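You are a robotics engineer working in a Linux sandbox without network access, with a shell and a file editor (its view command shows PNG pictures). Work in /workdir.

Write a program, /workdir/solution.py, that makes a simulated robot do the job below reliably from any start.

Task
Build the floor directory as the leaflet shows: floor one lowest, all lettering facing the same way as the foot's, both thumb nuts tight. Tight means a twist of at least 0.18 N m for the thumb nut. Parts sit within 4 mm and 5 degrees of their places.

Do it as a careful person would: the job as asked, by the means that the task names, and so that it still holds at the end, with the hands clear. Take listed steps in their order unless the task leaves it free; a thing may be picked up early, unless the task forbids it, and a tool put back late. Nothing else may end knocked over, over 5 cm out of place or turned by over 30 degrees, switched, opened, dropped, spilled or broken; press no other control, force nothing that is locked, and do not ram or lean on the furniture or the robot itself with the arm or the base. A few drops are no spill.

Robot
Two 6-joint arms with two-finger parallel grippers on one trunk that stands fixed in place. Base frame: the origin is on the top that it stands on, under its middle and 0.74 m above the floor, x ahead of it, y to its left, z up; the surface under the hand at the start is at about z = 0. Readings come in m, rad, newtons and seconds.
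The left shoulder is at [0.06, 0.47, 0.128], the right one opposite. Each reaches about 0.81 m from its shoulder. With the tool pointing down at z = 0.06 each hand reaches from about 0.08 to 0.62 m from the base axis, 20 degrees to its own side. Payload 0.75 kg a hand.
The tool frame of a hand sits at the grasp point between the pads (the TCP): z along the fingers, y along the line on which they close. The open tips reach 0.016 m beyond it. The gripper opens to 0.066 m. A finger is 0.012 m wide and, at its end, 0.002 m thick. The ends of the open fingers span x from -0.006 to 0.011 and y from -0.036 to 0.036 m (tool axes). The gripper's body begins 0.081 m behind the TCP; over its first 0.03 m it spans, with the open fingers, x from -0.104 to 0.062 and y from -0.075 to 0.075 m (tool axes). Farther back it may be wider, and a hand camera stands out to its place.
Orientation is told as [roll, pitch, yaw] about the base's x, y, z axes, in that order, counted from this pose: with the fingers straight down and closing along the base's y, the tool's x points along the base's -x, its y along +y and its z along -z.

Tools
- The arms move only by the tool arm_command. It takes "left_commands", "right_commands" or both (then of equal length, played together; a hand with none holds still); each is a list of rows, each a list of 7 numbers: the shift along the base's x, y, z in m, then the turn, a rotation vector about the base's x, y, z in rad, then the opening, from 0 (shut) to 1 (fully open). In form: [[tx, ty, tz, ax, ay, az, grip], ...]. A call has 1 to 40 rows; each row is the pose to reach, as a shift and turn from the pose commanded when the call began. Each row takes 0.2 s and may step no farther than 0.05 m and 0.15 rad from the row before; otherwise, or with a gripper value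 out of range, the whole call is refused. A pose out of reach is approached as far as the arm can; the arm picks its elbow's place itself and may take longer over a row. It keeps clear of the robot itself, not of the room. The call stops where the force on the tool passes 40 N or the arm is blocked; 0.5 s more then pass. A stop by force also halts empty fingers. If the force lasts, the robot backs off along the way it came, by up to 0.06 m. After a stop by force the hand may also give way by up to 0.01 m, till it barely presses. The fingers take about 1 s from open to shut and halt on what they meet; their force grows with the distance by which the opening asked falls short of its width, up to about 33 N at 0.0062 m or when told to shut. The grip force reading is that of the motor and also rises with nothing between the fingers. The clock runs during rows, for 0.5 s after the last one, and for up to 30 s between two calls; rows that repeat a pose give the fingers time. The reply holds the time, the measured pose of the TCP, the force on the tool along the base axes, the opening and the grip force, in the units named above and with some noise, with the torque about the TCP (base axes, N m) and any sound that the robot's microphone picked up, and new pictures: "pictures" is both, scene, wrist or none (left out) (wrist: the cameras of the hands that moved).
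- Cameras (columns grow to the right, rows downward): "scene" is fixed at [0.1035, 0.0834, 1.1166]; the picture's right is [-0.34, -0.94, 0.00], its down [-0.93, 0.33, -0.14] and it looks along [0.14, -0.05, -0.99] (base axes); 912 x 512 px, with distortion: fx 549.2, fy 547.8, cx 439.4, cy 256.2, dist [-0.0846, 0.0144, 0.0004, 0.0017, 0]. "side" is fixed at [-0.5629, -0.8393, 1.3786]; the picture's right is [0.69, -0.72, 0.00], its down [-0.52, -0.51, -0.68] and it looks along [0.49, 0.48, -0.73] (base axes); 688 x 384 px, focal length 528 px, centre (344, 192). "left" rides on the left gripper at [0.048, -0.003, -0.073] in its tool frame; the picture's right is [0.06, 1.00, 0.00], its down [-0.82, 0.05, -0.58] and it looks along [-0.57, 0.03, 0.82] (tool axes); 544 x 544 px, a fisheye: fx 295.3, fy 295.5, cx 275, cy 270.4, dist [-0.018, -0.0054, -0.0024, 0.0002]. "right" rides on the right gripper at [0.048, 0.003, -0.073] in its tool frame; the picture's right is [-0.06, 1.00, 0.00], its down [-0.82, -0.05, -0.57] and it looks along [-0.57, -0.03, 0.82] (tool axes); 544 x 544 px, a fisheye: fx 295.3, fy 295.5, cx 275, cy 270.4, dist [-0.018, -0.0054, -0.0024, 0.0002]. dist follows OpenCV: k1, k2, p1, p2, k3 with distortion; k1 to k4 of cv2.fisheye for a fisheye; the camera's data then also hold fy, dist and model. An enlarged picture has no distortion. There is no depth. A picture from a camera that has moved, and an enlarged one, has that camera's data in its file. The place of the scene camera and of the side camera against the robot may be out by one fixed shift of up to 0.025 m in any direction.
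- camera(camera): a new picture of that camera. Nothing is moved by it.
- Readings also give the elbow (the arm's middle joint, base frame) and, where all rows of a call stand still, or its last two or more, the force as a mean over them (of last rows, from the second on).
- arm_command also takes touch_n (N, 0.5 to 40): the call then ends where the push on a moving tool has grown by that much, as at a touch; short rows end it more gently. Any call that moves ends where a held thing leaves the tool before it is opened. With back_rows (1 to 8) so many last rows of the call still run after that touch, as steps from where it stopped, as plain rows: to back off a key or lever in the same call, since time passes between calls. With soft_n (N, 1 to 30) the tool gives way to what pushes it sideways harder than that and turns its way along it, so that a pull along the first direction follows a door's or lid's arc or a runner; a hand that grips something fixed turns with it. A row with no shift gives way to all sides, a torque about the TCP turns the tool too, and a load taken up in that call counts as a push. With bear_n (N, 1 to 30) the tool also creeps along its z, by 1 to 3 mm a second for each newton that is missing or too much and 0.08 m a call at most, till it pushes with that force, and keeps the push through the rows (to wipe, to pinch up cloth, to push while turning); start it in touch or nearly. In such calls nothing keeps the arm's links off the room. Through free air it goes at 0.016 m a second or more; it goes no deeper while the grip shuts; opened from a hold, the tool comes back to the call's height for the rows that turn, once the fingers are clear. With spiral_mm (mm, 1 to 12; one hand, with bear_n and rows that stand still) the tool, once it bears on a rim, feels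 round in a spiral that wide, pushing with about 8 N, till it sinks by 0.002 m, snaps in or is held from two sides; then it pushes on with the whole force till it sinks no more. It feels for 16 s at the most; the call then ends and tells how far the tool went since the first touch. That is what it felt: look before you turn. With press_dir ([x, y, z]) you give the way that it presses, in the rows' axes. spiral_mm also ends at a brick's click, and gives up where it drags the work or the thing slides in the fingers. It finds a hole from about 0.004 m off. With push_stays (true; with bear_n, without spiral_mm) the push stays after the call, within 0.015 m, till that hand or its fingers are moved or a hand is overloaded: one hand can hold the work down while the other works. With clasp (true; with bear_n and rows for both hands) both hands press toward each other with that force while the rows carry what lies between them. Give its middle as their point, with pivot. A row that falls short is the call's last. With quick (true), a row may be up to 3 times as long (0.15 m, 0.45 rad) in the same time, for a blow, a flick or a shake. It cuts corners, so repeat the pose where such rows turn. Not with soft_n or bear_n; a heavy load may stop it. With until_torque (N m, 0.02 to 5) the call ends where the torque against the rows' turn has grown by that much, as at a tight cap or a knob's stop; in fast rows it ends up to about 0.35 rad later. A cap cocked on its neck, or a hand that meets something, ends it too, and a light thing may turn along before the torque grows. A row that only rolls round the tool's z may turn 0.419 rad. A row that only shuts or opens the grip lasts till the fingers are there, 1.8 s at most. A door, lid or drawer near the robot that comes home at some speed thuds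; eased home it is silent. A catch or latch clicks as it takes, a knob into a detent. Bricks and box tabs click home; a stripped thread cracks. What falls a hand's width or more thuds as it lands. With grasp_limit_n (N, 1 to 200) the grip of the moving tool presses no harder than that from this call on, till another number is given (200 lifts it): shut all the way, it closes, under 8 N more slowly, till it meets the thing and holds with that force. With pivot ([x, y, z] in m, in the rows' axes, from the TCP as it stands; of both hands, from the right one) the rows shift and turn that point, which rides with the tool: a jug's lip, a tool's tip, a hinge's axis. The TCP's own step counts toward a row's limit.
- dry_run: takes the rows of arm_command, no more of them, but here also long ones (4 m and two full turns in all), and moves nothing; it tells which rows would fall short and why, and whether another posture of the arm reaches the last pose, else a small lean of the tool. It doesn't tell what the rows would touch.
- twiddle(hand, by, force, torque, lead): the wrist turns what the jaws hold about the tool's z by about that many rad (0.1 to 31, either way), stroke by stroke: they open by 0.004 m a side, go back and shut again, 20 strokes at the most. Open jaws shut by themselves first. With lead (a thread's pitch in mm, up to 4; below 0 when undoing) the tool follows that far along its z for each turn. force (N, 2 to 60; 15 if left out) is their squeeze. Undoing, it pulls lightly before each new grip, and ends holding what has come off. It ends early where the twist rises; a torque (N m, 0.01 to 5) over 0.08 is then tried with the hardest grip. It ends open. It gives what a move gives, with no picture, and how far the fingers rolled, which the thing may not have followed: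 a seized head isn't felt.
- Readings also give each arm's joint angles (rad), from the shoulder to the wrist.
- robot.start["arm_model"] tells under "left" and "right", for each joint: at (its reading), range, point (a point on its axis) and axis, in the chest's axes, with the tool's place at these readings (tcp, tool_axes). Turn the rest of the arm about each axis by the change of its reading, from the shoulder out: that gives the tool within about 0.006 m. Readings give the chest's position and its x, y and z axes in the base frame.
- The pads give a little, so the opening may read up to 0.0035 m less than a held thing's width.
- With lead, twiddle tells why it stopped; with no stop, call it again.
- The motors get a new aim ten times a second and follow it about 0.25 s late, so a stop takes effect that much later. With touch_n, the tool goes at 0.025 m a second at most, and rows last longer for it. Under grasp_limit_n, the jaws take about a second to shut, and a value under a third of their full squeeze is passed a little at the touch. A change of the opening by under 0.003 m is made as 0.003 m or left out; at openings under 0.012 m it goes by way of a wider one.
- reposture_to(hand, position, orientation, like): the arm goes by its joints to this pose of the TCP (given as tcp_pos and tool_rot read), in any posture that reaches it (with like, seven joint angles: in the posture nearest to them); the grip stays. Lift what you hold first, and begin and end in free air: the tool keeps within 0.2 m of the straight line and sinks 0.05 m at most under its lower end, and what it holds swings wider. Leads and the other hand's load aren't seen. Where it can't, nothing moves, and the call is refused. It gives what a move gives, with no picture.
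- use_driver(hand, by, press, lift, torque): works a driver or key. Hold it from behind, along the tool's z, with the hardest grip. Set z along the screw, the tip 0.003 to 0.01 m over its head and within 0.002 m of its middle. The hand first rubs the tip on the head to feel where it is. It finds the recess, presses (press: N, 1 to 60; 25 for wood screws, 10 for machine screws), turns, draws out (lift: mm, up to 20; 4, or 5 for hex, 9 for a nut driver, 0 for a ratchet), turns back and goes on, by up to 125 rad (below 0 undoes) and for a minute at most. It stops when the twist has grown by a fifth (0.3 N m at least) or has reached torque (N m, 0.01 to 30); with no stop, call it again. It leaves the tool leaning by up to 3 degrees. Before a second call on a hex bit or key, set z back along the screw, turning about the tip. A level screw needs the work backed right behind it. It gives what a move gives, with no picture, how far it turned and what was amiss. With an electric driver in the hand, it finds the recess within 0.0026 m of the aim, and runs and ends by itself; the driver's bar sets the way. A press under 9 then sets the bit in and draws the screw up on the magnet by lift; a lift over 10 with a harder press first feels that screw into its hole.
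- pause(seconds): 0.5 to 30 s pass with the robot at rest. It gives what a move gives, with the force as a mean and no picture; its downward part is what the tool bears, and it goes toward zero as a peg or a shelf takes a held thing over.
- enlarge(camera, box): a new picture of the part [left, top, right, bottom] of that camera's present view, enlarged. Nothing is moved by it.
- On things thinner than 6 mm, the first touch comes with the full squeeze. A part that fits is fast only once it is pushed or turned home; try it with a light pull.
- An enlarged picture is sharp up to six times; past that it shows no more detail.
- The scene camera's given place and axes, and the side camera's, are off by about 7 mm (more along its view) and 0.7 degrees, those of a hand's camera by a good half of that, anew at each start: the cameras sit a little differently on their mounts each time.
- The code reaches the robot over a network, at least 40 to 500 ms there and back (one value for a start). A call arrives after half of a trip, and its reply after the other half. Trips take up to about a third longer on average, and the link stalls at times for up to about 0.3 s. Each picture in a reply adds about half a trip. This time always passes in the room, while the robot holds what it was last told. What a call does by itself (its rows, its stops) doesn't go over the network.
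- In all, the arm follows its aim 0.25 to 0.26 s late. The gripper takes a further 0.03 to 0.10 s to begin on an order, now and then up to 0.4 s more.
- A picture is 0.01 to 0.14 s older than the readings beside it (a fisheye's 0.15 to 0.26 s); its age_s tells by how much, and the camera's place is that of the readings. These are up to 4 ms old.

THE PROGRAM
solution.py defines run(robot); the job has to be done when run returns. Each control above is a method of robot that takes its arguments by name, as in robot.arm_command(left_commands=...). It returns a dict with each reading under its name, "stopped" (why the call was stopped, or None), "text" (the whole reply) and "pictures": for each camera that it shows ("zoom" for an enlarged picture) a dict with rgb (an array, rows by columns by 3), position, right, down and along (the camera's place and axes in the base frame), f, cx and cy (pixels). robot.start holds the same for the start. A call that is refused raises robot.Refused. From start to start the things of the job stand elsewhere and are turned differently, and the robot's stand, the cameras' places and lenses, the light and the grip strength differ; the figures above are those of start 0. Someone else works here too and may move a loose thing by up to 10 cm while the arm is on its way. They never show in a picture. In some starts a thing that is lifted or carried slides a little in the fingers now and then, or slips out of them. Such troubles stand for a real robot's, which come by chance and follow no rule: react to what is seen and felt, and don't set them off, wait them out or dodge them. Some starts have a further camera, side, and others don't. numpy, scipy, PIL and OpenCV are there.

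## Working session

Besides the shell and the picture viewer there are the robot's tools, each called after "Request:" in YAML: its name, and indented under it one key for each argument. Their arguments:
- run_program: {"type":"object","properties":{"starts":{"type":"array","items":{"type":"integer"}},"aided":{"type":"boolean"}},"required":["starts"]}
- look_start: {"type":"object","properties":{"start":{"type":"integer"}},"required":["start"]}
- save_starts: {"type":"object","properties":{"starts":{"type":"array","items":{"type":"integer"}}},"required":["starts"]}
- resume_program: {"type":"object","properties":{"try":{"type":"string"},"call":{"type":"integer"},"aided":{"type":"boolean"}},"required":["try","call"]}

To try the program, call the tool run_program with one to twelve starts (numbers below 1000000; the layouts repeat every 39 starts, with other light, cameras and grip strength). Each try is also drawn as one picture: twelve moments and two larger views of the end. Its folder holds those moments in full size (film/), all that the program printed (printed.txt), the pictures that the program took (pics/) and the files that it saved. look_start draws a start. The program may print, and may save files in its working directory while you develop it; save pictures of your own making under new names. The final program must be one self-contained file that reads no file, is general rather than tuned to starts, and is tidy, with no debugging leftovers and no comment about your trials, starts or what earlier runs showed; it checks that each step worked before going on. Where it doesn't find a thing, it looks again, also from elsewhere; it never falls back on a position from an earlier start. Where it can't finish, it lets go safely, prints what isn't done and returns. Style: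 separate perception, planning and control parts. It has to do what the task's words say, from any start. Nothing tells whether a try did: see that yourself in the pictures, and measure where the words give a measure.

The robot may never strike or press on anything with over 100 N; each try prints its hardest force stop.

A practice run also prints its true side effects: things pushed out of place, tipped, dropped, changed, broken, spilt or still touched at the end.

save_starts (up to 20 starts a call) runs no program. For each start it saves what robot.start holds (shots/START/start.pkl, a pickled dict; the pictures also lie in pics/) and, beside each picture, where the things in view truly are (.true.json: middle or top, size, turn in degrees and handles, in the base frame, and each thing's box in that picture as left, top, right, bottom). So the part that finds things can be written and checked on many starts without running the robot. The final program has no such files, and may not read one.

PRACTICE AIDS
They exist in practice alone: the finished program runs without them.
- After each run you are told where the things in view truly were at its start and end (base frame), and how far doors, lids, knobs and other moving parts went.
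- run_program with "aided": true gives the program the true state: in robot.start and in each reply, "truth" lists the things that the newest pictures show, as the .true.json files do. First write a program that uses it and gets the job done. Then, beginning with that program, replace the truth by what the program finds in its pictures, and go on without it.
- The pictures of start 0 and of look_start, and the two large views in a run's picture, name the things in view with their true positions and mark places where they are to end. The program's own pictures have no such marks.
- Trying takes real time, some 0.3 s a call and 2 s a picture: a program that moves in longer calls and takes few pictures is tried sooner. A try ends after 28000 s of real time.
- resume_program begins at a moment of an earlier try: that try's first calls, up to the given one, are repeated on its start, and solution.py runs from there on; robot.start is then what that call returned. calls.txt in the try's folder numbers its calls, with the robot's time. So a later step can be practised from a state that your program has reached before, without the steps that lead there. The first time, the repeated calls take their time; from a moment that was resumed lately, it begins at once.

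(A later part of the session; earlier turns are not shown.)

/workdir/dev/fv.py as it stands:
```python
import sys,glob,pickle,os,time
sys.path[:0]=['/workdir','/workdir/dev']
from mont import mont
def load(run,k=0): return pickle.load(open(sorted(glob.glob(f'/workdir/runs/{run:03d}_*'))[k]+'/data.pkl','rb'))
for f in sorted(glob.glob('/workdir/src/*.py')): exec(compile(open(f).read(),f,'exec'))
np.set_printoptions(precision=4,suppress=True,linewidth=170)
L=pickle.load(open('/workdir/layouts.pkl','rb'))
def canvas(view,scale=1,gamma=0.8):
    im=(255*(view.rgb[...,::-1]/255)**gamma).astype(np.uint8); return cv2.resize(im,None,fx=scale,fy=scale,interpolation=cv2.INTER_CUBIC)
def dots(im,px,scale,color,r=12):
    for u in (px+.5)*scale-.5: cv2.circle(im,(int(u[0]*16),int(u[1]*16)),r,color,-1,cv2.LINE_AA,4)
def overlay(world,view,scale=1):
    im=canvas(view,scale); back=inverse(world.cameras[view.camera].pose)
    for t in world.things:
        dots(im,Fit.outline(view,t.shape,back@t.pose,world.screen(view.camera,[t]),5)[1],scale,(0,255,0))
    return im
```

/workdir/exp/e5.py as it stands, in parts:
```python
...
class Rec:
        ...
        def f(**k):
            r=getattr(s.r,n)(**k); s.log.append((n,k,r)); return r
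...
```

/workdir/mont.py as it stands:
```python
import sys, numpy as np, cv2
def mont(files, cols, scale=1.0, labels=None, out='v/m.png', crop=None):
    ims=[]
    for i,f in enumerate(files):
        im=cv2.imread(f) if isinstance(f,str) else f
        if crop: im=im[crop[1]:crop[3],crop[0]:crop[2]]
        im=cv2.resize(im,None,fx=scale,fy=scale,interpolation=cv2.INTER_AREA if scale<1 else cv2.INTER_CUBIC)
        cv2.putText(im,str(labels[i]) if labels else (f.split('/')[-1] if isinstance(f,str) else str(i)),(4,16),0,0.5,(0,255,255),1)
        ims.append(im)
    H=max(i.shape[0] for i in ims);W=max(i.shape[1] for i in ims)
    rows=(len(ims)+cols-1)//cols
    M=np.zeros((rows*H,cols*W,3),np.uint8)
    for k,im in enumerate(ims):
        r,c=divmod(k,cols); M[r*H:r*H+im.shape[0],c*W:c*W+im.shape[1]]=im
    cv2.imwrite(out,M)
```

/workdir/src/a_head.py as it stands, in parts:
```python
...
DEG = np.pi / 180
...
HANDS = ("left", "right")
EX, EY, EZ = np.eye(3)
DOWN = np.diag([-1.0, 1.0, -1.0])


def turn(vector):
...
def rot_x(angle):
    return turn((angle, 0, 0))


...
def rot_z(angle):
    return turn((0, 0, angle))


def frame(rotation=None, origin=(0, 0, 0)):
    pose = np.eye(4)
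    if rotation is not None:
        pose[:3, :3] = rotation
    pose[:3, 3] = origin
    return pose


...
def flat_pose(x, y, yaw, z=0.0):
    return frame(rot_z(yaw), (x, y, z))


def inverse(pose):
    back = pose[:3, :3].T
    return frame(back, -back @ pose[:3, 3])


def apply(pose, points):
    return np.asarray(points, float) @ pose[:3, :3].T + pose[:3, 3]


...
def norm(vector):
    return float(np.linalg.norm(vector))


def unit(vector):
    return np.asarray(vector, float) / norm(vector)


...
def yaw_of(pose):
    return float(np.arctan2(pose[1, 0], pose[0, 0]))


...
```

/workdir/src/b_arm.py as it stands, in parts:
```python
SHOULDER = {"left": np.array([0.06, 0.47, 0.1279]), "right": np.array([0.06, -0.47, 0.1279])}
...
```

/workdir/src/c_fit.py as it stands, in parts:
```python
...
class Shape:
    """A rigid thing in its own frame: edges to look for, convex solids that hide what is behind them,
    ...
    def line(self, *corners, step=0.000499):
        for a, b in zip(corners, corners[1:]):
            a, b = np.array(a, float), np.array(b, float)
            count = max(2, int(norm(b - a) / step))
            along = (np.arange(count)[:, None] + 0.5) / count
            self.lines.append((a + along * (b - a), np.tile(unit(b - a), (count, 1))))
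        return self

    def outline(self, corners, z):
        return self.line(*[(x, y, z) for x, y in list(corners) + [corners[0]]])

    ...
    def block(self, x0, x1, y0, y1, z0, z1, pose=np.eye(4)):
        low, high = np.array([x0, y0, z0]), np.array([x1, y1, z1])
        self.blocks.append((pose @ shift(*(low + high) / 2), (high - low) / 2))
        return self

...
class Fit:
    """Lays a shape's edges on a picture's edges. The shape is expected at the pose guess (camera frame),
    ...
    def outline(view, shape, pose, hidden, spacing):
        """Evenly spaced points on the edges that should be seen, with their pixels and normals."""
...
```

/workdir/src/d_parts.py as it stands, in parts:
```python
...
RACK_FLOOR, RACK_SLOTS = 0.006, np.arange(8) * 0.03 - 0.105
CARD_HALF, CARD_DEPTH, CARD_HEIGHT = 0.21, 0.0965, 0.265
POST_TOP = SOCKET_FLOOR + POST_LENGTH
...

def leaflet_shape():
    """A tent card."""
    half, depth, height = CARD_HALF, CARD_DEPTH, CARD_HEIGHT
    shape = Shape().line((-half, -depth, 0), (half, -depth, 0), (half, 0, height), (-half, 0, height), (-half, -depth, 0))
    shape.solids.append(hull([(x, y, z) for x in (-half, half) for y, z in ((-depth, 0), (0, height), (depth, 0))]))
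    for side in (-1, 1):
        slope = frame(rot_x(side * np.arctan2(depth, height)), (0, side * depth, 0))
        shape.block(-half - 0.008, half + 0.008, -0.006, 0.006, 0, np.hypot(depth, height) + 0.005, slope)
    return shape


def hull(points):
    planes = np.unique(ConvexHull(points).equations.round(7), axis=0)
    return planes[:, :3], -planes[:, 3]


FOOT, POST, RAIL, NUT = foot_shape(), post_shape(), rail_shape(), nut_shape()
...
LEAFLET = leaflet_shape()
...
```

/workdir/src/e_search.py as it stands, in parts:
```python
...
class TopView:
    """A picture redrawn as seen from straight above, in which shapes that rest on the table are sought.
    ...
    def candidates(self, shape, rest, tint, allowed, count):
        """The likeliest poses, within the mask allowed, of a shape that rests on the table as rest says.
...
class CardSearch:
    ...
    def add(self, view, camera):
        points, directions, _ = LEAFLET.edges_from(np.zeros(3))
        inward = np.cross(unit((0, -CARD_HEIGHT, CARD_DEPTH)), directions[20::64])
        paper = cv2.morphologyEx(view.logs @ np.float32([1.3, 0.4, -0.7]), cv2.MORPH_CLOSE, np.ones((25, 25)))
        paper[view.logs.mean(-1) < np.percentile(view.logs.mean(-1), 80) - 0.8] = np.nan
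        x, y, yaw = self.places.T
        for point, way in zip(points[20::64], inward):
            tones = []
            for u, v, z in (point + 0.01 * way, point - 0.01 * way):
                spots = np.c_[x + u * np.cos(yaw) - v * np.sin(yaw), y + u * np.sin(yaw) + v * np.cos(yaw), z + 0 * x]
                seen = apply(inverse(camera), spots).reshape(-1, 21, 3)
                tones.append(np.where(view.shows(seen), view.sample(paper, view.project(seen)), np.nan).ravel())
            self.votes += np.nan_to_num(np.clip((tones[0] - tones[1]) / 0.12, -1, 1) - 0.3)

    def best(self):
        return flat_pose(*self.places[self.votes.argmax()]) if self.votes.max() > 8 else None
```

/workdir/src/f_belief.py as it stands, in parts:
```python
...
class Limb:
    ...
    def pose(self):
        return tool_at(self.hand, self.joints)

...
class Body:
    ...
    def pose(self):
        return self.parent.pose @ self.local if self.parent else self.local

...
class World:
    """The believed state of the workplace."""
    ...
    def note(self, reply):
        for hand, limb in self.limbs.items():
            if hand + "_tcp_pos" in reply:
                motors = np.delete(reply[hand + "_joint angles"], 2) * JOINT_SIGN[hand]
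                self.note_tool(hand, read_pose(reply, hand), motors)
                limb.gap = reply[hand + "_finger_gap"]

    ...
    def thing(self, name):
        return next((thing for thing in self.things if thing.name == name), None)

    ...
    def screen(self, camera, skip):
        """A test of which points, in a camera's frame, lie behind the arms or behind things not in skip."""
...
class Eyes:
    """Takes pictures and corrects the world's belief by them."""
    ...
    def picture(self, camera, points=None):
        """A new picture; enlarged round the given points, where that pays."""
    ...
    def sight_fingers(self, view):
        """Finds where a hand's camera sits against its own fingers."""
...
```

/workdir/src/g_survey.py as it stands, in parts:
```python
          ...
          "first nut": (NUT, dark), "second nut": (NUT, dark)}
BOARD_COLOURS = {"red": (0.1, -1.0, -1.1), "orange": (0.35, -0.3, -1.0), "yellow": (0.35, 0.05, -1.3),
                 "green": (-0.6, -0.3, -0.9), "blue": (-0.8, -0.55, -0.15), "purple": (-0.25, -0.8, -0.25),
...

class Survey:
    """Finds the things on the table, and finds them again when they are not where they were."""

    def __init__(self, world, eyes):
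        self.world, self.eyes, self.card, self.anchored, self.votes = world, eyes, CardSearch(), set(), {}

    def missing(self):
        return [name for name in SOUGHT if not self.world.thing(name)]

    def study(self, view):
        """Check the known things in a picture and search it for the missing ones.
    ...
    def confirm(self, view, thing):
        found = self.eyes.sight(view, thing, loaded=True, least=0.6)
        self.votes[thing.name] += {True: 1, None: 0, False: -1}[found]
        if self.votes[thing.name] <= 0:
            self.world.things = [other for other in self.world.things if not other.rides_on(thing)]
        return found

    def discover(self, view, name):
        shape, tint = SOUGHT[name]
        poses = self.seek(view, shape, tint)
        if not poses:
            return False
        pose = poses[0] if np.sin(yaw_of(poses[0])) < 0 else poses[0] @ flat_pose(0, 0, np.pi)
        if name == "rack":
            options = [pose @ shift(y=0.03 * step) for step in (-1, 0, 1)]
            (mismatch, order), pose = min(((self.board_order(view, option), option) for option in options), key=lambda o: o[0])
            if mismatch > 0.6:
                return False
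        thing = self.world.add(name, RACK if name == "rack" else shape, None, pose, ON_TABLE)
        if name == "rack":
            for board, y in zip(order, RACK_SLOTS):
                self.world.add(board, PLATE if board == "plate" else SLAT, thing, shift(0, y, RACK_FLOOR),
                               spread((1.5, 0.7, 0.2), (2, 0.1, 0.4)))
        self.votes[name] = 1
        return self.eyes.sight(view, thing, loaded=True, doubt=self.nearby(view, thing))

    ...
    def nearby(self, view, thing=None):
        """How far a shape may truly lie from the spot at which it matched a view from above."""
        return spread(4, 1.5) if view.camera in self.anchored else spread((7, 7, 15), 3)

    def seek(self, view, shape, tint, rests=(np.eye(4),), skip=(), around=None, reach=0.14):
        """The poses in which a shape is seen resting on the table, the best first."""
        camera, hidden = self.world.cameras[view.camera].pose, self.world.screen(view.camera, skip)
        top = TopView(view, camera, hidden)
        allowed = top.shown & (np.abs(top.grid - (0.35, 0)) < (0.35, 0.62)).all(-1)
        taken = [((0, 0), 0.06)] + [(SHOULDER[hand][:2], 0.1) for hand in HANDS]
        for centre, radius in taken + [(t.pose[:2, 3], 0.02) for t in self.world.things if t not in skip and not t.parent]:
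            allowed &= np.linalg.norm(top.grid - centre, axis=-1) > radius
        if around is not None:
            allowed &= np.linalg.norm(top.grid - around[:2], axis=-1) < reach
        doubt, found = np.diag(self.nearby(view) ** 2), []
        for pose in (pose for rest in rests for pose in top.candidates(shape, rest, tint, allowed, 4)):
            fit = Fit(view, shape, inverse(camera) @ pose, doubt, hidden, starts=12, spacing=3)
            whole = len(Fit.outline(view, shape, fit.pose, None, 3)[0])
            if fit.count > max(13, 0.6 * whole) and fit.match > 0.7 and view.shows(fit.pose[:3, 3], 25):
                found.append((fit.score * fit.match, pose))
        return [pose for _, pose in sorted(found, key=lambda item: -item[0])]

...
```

View /workdir/v/a.png

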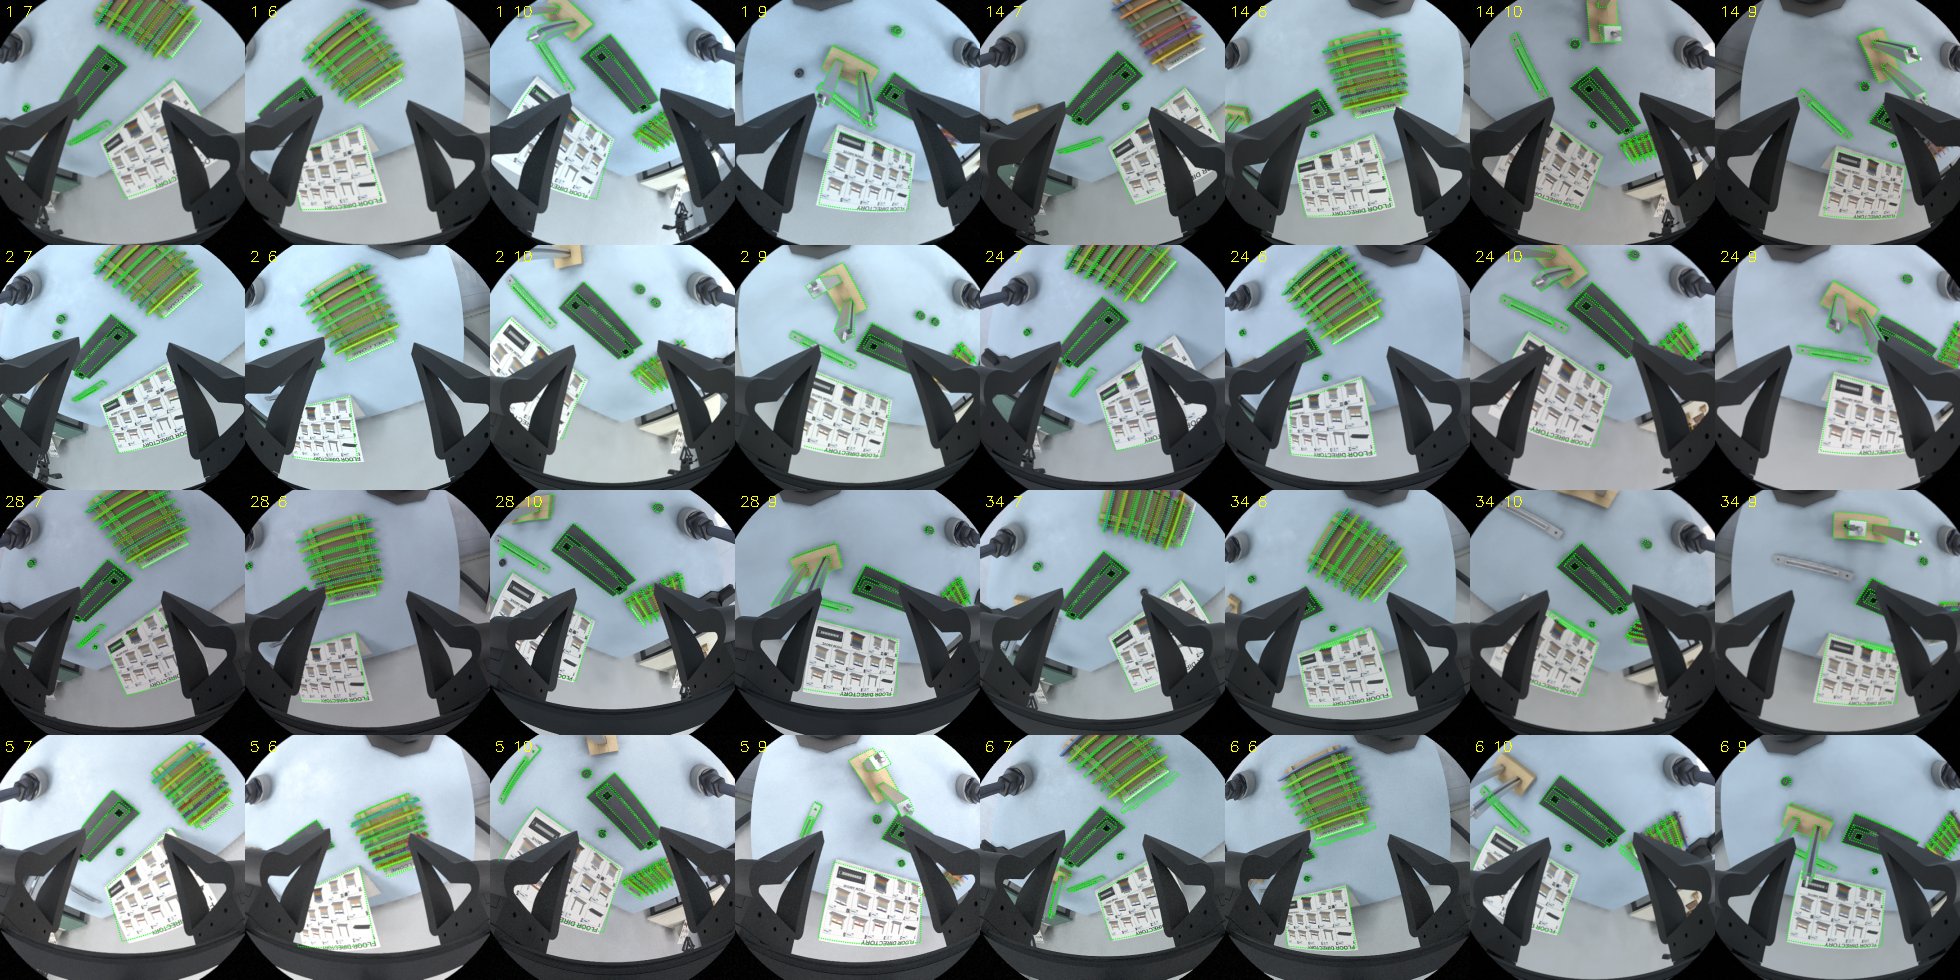

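```bash
cd /workdir && cat > dev/s4.py <<'E'
from fv import *
class Fake:
    def __init__(s,st): s.start=st
ims=[]
for k in (0,3):
    d=load(9,k); s=int(sorted(glob.glob('runs/009_*'))[k].split('start')[1])
    world=World(d['start']); R=Fake(d['start']); eyes=Eyes(R,world); S=Survey(world,eyes); t=time.time()
    P=[];last={}
    for n,kw,r in d['log']:
        if n!='camera': last=r
        else: P.append((kw['camera'],last,r))
    x=[x for x in L[s] if x['name']=='leaflet'][0]; print(x); f=[x for x in L[s] if x['name']=='sign foot'][0]
    for j in (2,3,4,5,7,6,10,9):
        c,last,r=P[j]; world.note(last); R.camera=lambda camera:r; v=eyes.picture(c)
        if j in (2,3,4,5): eyes.sight_fingers(v); continue
        S.study(v)
        if j in (7,9):
            im=overlay(world,v,1.5); T=flat_pose(*(x['centre'][:2]+world.thing('foot').pose[:2,3]-f['centre'][:2]),x['yaw']*DEG)
            dots(im,Fit.outline(v,LEAFLET,inverse(world.cameras[c].pose)@T,None,4)[1],1.5,(0,0,255)); ims.append(im)
            if j==9 and k==0:
                cam=world.cameras[c].pose; top=TopView(v,cam,world.screen(c,())); print(top.table)
                for p in top.candidates(NUT,np.eye(4),dark,top.shown,4):
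                    F=Fit(v,NUT,inverse(cam)@p,np.diag(S.nearby(v)**2),world.screen(c,()),starts=12,spacing=3); print(p[:3,3],F.count,F.match,F.score)
mont(ims,2,1,None,'v/a.png')
E
python3 dev/s4.py
```

```text
{'name': 'leaflet', 'centre': [0.579, -0.015, 0.133], 'size': [0.42, 0.193, 0.265], 'yaw': -91.0, 'tilt': 0, 'foot_top_z': [0.0, 0.265], 'box': [6, 240, 291, 500]}
[5.0419 5.2402 5.3781]
[ 0.36  -0.405  0.   ] 35 0.9428571428571428 27.155541856248618
{'name': 'leaflet', 'centre': [0.573, -0.006, 0.133], 'size': [0.42, 0.193, 0.265], 'yaw': -90.0, 'tilt': 0, 'foot_top_z': [0.0, 0.265], 'box': [-5, 219, 198, 459]}
```

View /workdir/v/a.png

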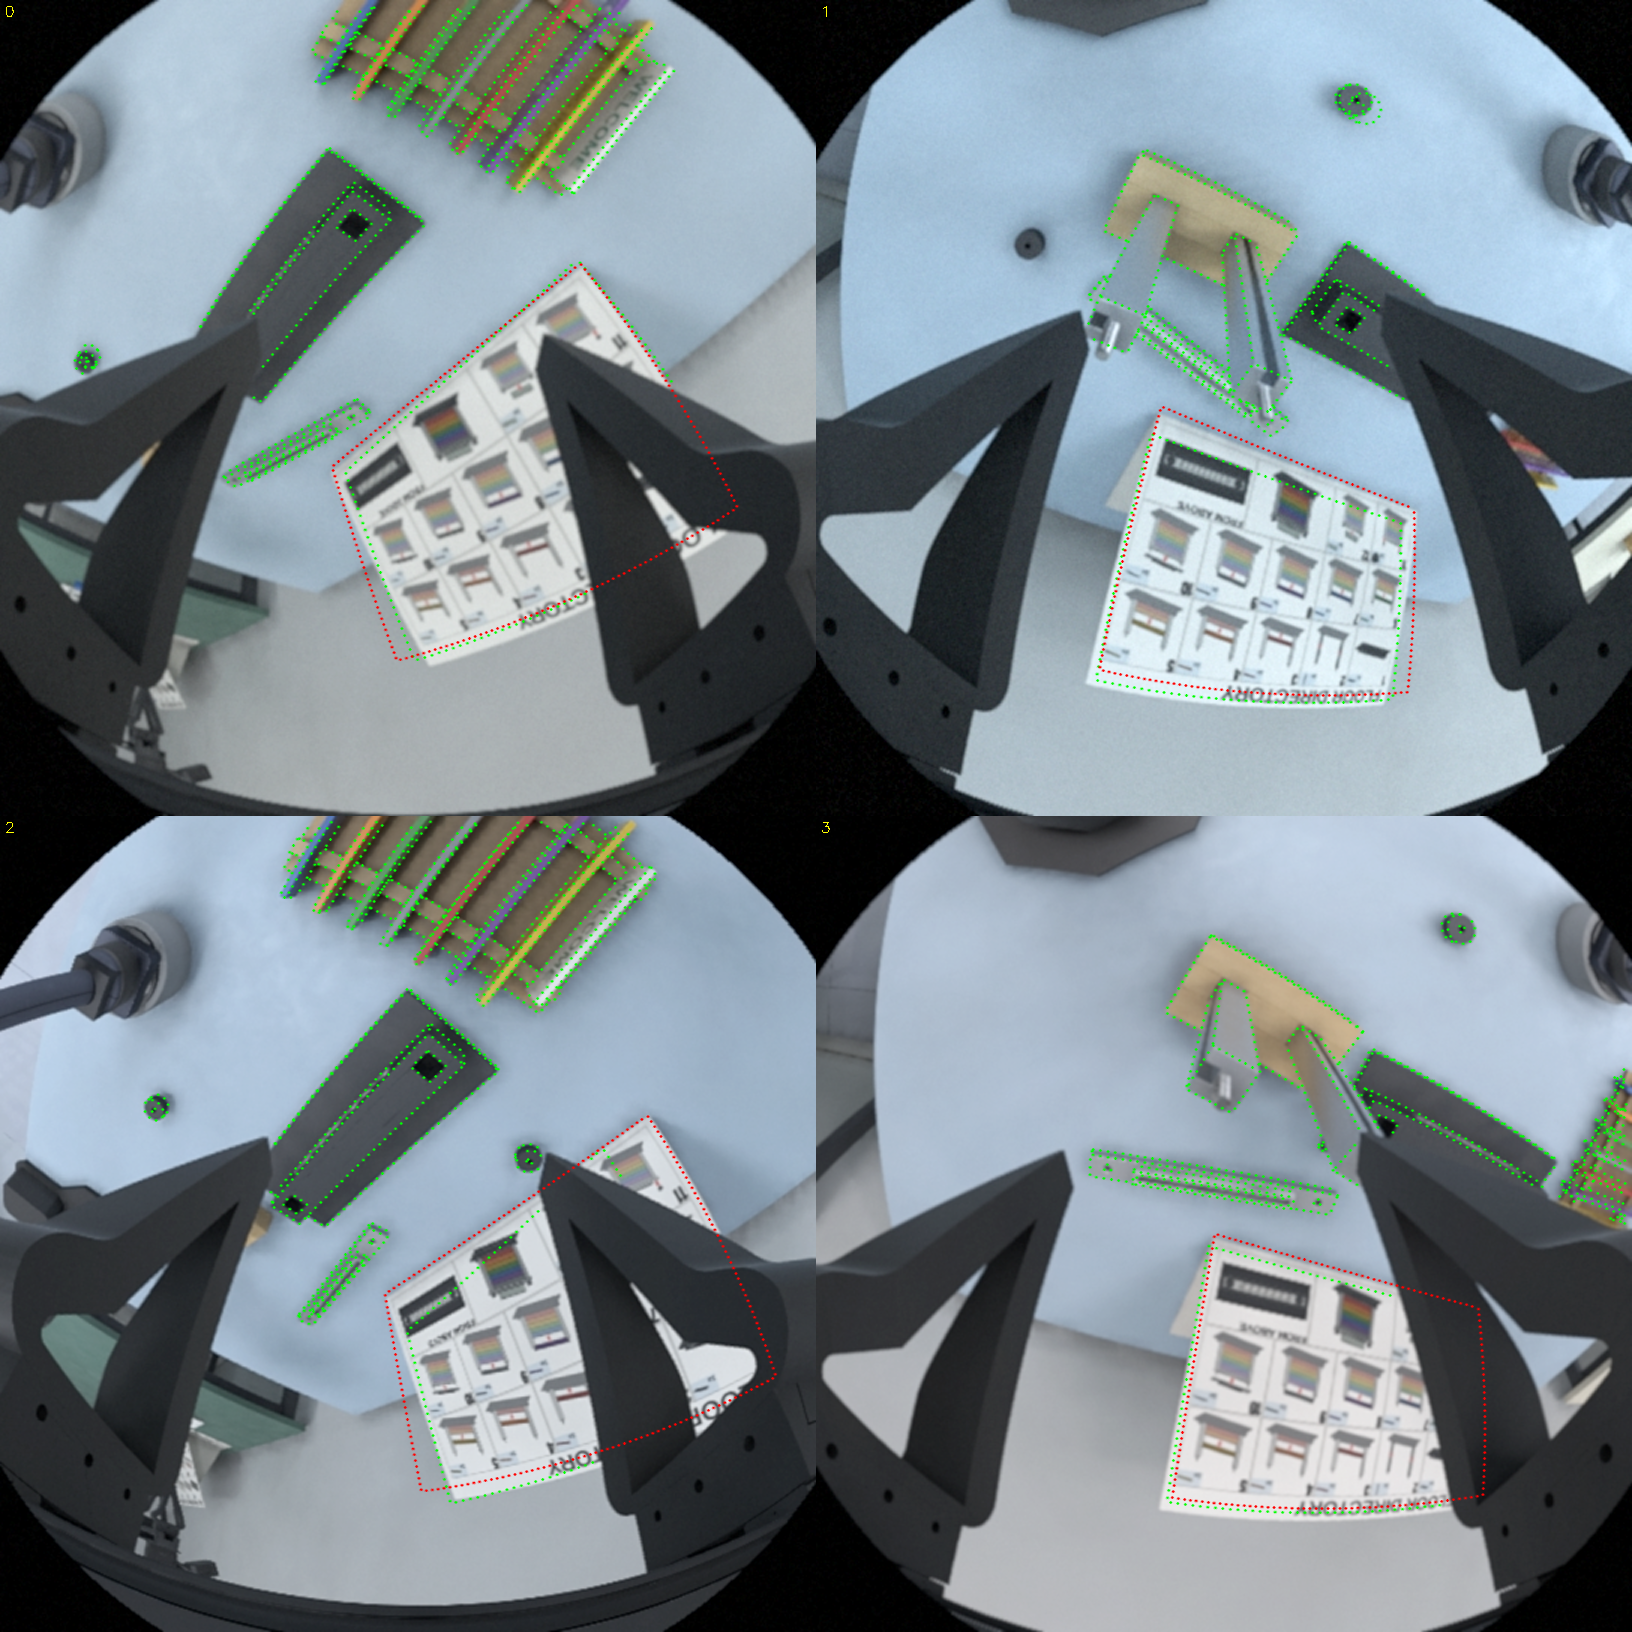

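```bash
cd /workdir && python3 - <<'E'
p='/workdir/src/d_parts.py'; s=open(p).read()
a=s.index('def leaflet_shape'); b=s.index('def hull(')
s=s[:a]+'''def leaflet_shape():
    """A tent card; its blocks allow for its place being known only roughly."""
    half, front, ridge, back = CARD_HALF, np.array([0, -CARD_DEPTH, 0]), CARD_RIDGE, np.array([0, CARD_DEPTH, 0])
    shape = Shape().line(front - half * EX, front + half * EX, ridge + half * EX, ridge - half * EX, front - half * EX)
    shape.solids.append(hull([point + side * half * EX for point in (front, ridge, back) for side in (-1, 1)]))
    for foot in (front, back):
        slope = frame(rot_x(np.arctan2(foot[1] - ridge[1], ridge[2])), foot)
        shape.block(-half - 0.008, half + 0.008, -0.006, 0.006, 0, norm(ridge - foot) + 0.005, slope)
    return shape


'''+s[b:]
s=s.replace("CARD_HALF, CARD_DEPTH, CARD_HEIGHT = 0.21, 0.0965, 0.265","CARD_HALF, CARD_DEPTH, CARD_RIDGE = 0.21, 0.0965, np.array([0, 0.0375, 0.265])")
open(p,'w').write(s)
p='/workdir/src/e_search.py'; s=open(p).read()
s=s.replace("np.cross(unit((0, -CARD_HEIGHT, CARD_DEPTH)), directions[20::64])","np.cross(np.cross(EX, unit(CARD_RIDGE + CARD_DEPTH * EY)), directions[20::64])")
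s=s.replace("""        return flat_pose(*self.places[self.votes.argmax()]) if self.votes.max() > 8 else None""","""        good = self.votes >= self.votes.max() - 1.5
        return flat_pose(*self.places[good].mean(0)) if self.votes.max() > 5 else None""")
s=s.replace("(point + 0.01 * way, point - 0.01 * way)","(point + 0.008 * way, point - 0.008 * way)")
open(p,'w').write(s)
p='/workdir/src/g_survey.py'; s=open(p).read()
a=s.index('BOARD_COLOURS ='); b=s.index('class Survey')
s=s[:a]+'''BOARD_COLOURS = {"red": (0.06, -0.86, -1.03), "orange": (0.31, -0.28, -0.95), "yellow": (0.27, 0.0, -1.0),
                 "green": (-0.63, -0.25, -0.8), "blue": (-0.66, -0.48, -0.13), "purple": (-0.33, -0.74, -0.27),
                 "grey": (-0.2, -0.27, -0.32), "plate": (0.38, 0.27, 0.17)}


'''+s[b:]
s=s.replace("mismatch > 0.6","mismatch > 0.35")
s=s.replace('''        if self.votes[thing.name] <= 0:
''','''        twin = any(t is not thing and t.shape is thing.shape and norm(t.pose[:2, 3] - thing.pose[:2, 3]) < 0.02
                   for t in self.world.things)
        if twin or self.votes[thing.name] <= 0:
''')
s=s.replace('''        taken = [((0, 0), 0.06)] + [(SHOULDER[hand][:2], 0.1) for hand in HANDS]
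        for centre, radius in taken + [(t.pose[:2, 3], 0.02) for t in self.world.things if t not in skip and not t.parent]:
            allowed &= np.linalg.norm(top.grid - centre, axis=-1) > radius
''','''        for centre, radius in [((0, 0), 0.06)] + [(SHOULDER[hand][:2], 0.1) for hand in HANDS]:
            allowed &= np.linalg.norm(top.grid - centre, axis=-1) > radius
        for thing in self.world.things:
            if not thing.parent and thing not in skip:
                allowed &= footprint_gap(thing, top.grid) > 0.008
''')
s+='''

def footprint_gap(thing, spots):
    """How far spots on the table lie outside the rectangle that a thing covers."""
    corners = np.vstack([apply(thing.pose @ pose, half * BOX_CORNERS) for pose, half in thing.shape.blocks])[:, :2]
    axes = rot_z(yaw_of(thing.pose))[:2, :2]
    low, high, spots = (corners @ axes).min(0), (corners @ axes).max(0), np.asarray(spots)[..., :2] @ axes
    return np.linalg.norm(np.maximum(np.maximum(low - spots, spots - high), 0), axis=-1)


'''
open(p,'w').write(s)
p='/workdir/src/a_head.py'; s=open(p).read()
s=s.replace("DOWN = np.diag([-1.0, 1.0, -1.0])\n","DOWN = np.diag([-1.0, 1.0, -1.0])\nBOX_CORNERS = np.array(list(itertools.product((-1, 1), repeat=3)))\n")
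open(p,'w').write(s)
E
python3 dev/s3.py 0 1 2 3 4 5 6 7 | cut -c1-230
```

```text
1 {'foot': 5, 'rack': 4, 'rail': 4, 'first nut': 3, 'holder': 3, 'second nut': 2} ['blu', 'ora', 'gre', 'gre', 'red', 'pur', 'yel', 'pla'] 23
   foot [(1, 6, 0)]   leafle [(11, 15, 1)]   rack [(0, 6, 1)]   rail [(4, 5, 1)]   first  [(3, 4, -51)]   holder []   second [(4, 6, 15)]
14 {'foot': 5, 'rail': 4, 'first nut': 4, 'rack': 3, 'holder': 4, 'second nut': 2} ['blu', 'ora', 'gre', 'gre', 'red', 'pur', 'yel', 'pla'] 23
   foot [(-4, 0, 0)]   leafle []   rail [(-6, 0, 0)]   first  [(-4, -1, -78)]   rack [(-3, 1, 0)]   holder [(-5, 0, 0)]   second [(-5, 0, -2)]
2 {'foot': 4, 'rack': 5, 'rail': 4, 'first nut': 4, 'second nut': 4, 'holder': 2} ['blu', 'ora', 'gre', 'gre', 'red', 'pur', 'yel', 'pla'] 18
   foot [(3, 2, 0)]   leafle []   rack [(2, 3, 0)]   rail [(4, 2, 1)]   first  [(3, 1, 13)]   second [(4, 1, -55)]   holder [(5, 1, 1)]
24 {'foot': 5, 'rack': 5, 'rail': 4, 'first nut': 5, 'second nut': 3, 'holder': 3} ['blu', 'ora', 'gre', 'gre', 'red', 'pur', 'yel', 'pla'] 18
   foot [(-3, -4, 0)]   leafle [(7, -4, 0)]   rack []   rail [(-3, -4, 0)]   first  [(-2, -3, 88)]   second [(-2, -3, -57)]   holder [(-1, -4, 0)]
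28 {'foot': 5, 'rack': 5, 'rail': 4, 'first nut': 4, 'second nut': 0, 'holder': 3} ['blu', 'ora', 'gre', 'gre', 'red', 'pur', 'yel', 'pla'] 18
   foot [(8, 6, 1)]   leafle []   rack [(4, 5, 0)]   rail [(12, 7, 1)]   first  [(9, 2, -14)]   holder [(13, 6, 1)]
34 {'foot': 5, 'rack': 5, 'first nut': 5, 'rail': 2, 'second nut': 3, 'holder': 2} ['blu', 'ora', 'gre', 'gre', 'red', 'pur', 'yel', 'pla'] 18
   foot [(-4, -2, 0)]   leafle []   rack [(-3, -1, -1)]   first  [(-4, -1, 54)]   rail []   second [(-3, -2, 63)]   holder [(-4, -2, 0)]
5 {'foot': 5, 'rack': 4, 'first nut': 3, 'rail': 3, 'second nut': 2, 'holder': 2} ['blu', 'ora', 'gre', 'gre', 'red', 'pur', 'yel', 'pla'] 17
   foot [(-8, -2, 0)]   leafle [(1, -5, 1)]   rack [(-9, -1, 0)]   first  [(-7, -1, 21)]   rail [(-5, 1, 1)]   second [(-7, -2, -57)]   holder []
6 {'foot': 5, 'holder': 4, 'rail': 4, 'first nut': 4, 'rack': 4, 'second nut': 1} ['blu', 'ora', 'gre', 'gre', 'red', 'pur', 'yel', 'pla'] 18
   foot [(3, 1, 0)]   leafle []   holder [(4, 2, 1)]   rail [(4, 2, 0)]   first  [(3, 1, 28)]   rack [(2, 1, 0)]   second [(5, 1, 72)]
red [ 0.0655 -0.8615 -1.0254] [0.0378 0.0566 0.0759]
orange [ 0.3092 -0.2814 -0.9232] [0.0539 0.0814 0.1885]
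yellow [ 0.2716 -0.0005 -0.9854] [0.0422 0.0359 0.0313]
green [-0.6264 -0.2481 -0.8012] [0.1275 0.0756 0.132 ]
blue [-0.5904 -0.4413 -0.1303] [0.1612 0.1017 0.0545]
purple [-0.3256 -0.7385 -0.2682] [0.0245 0.0287 0.0357]
grey [-0.1968 -0.2694 -0.3208] [0.0531 0.0506 0.0526]
plate [0.3776 0.268  0.1749] [0.0498 0.0435 0.043 ]
```

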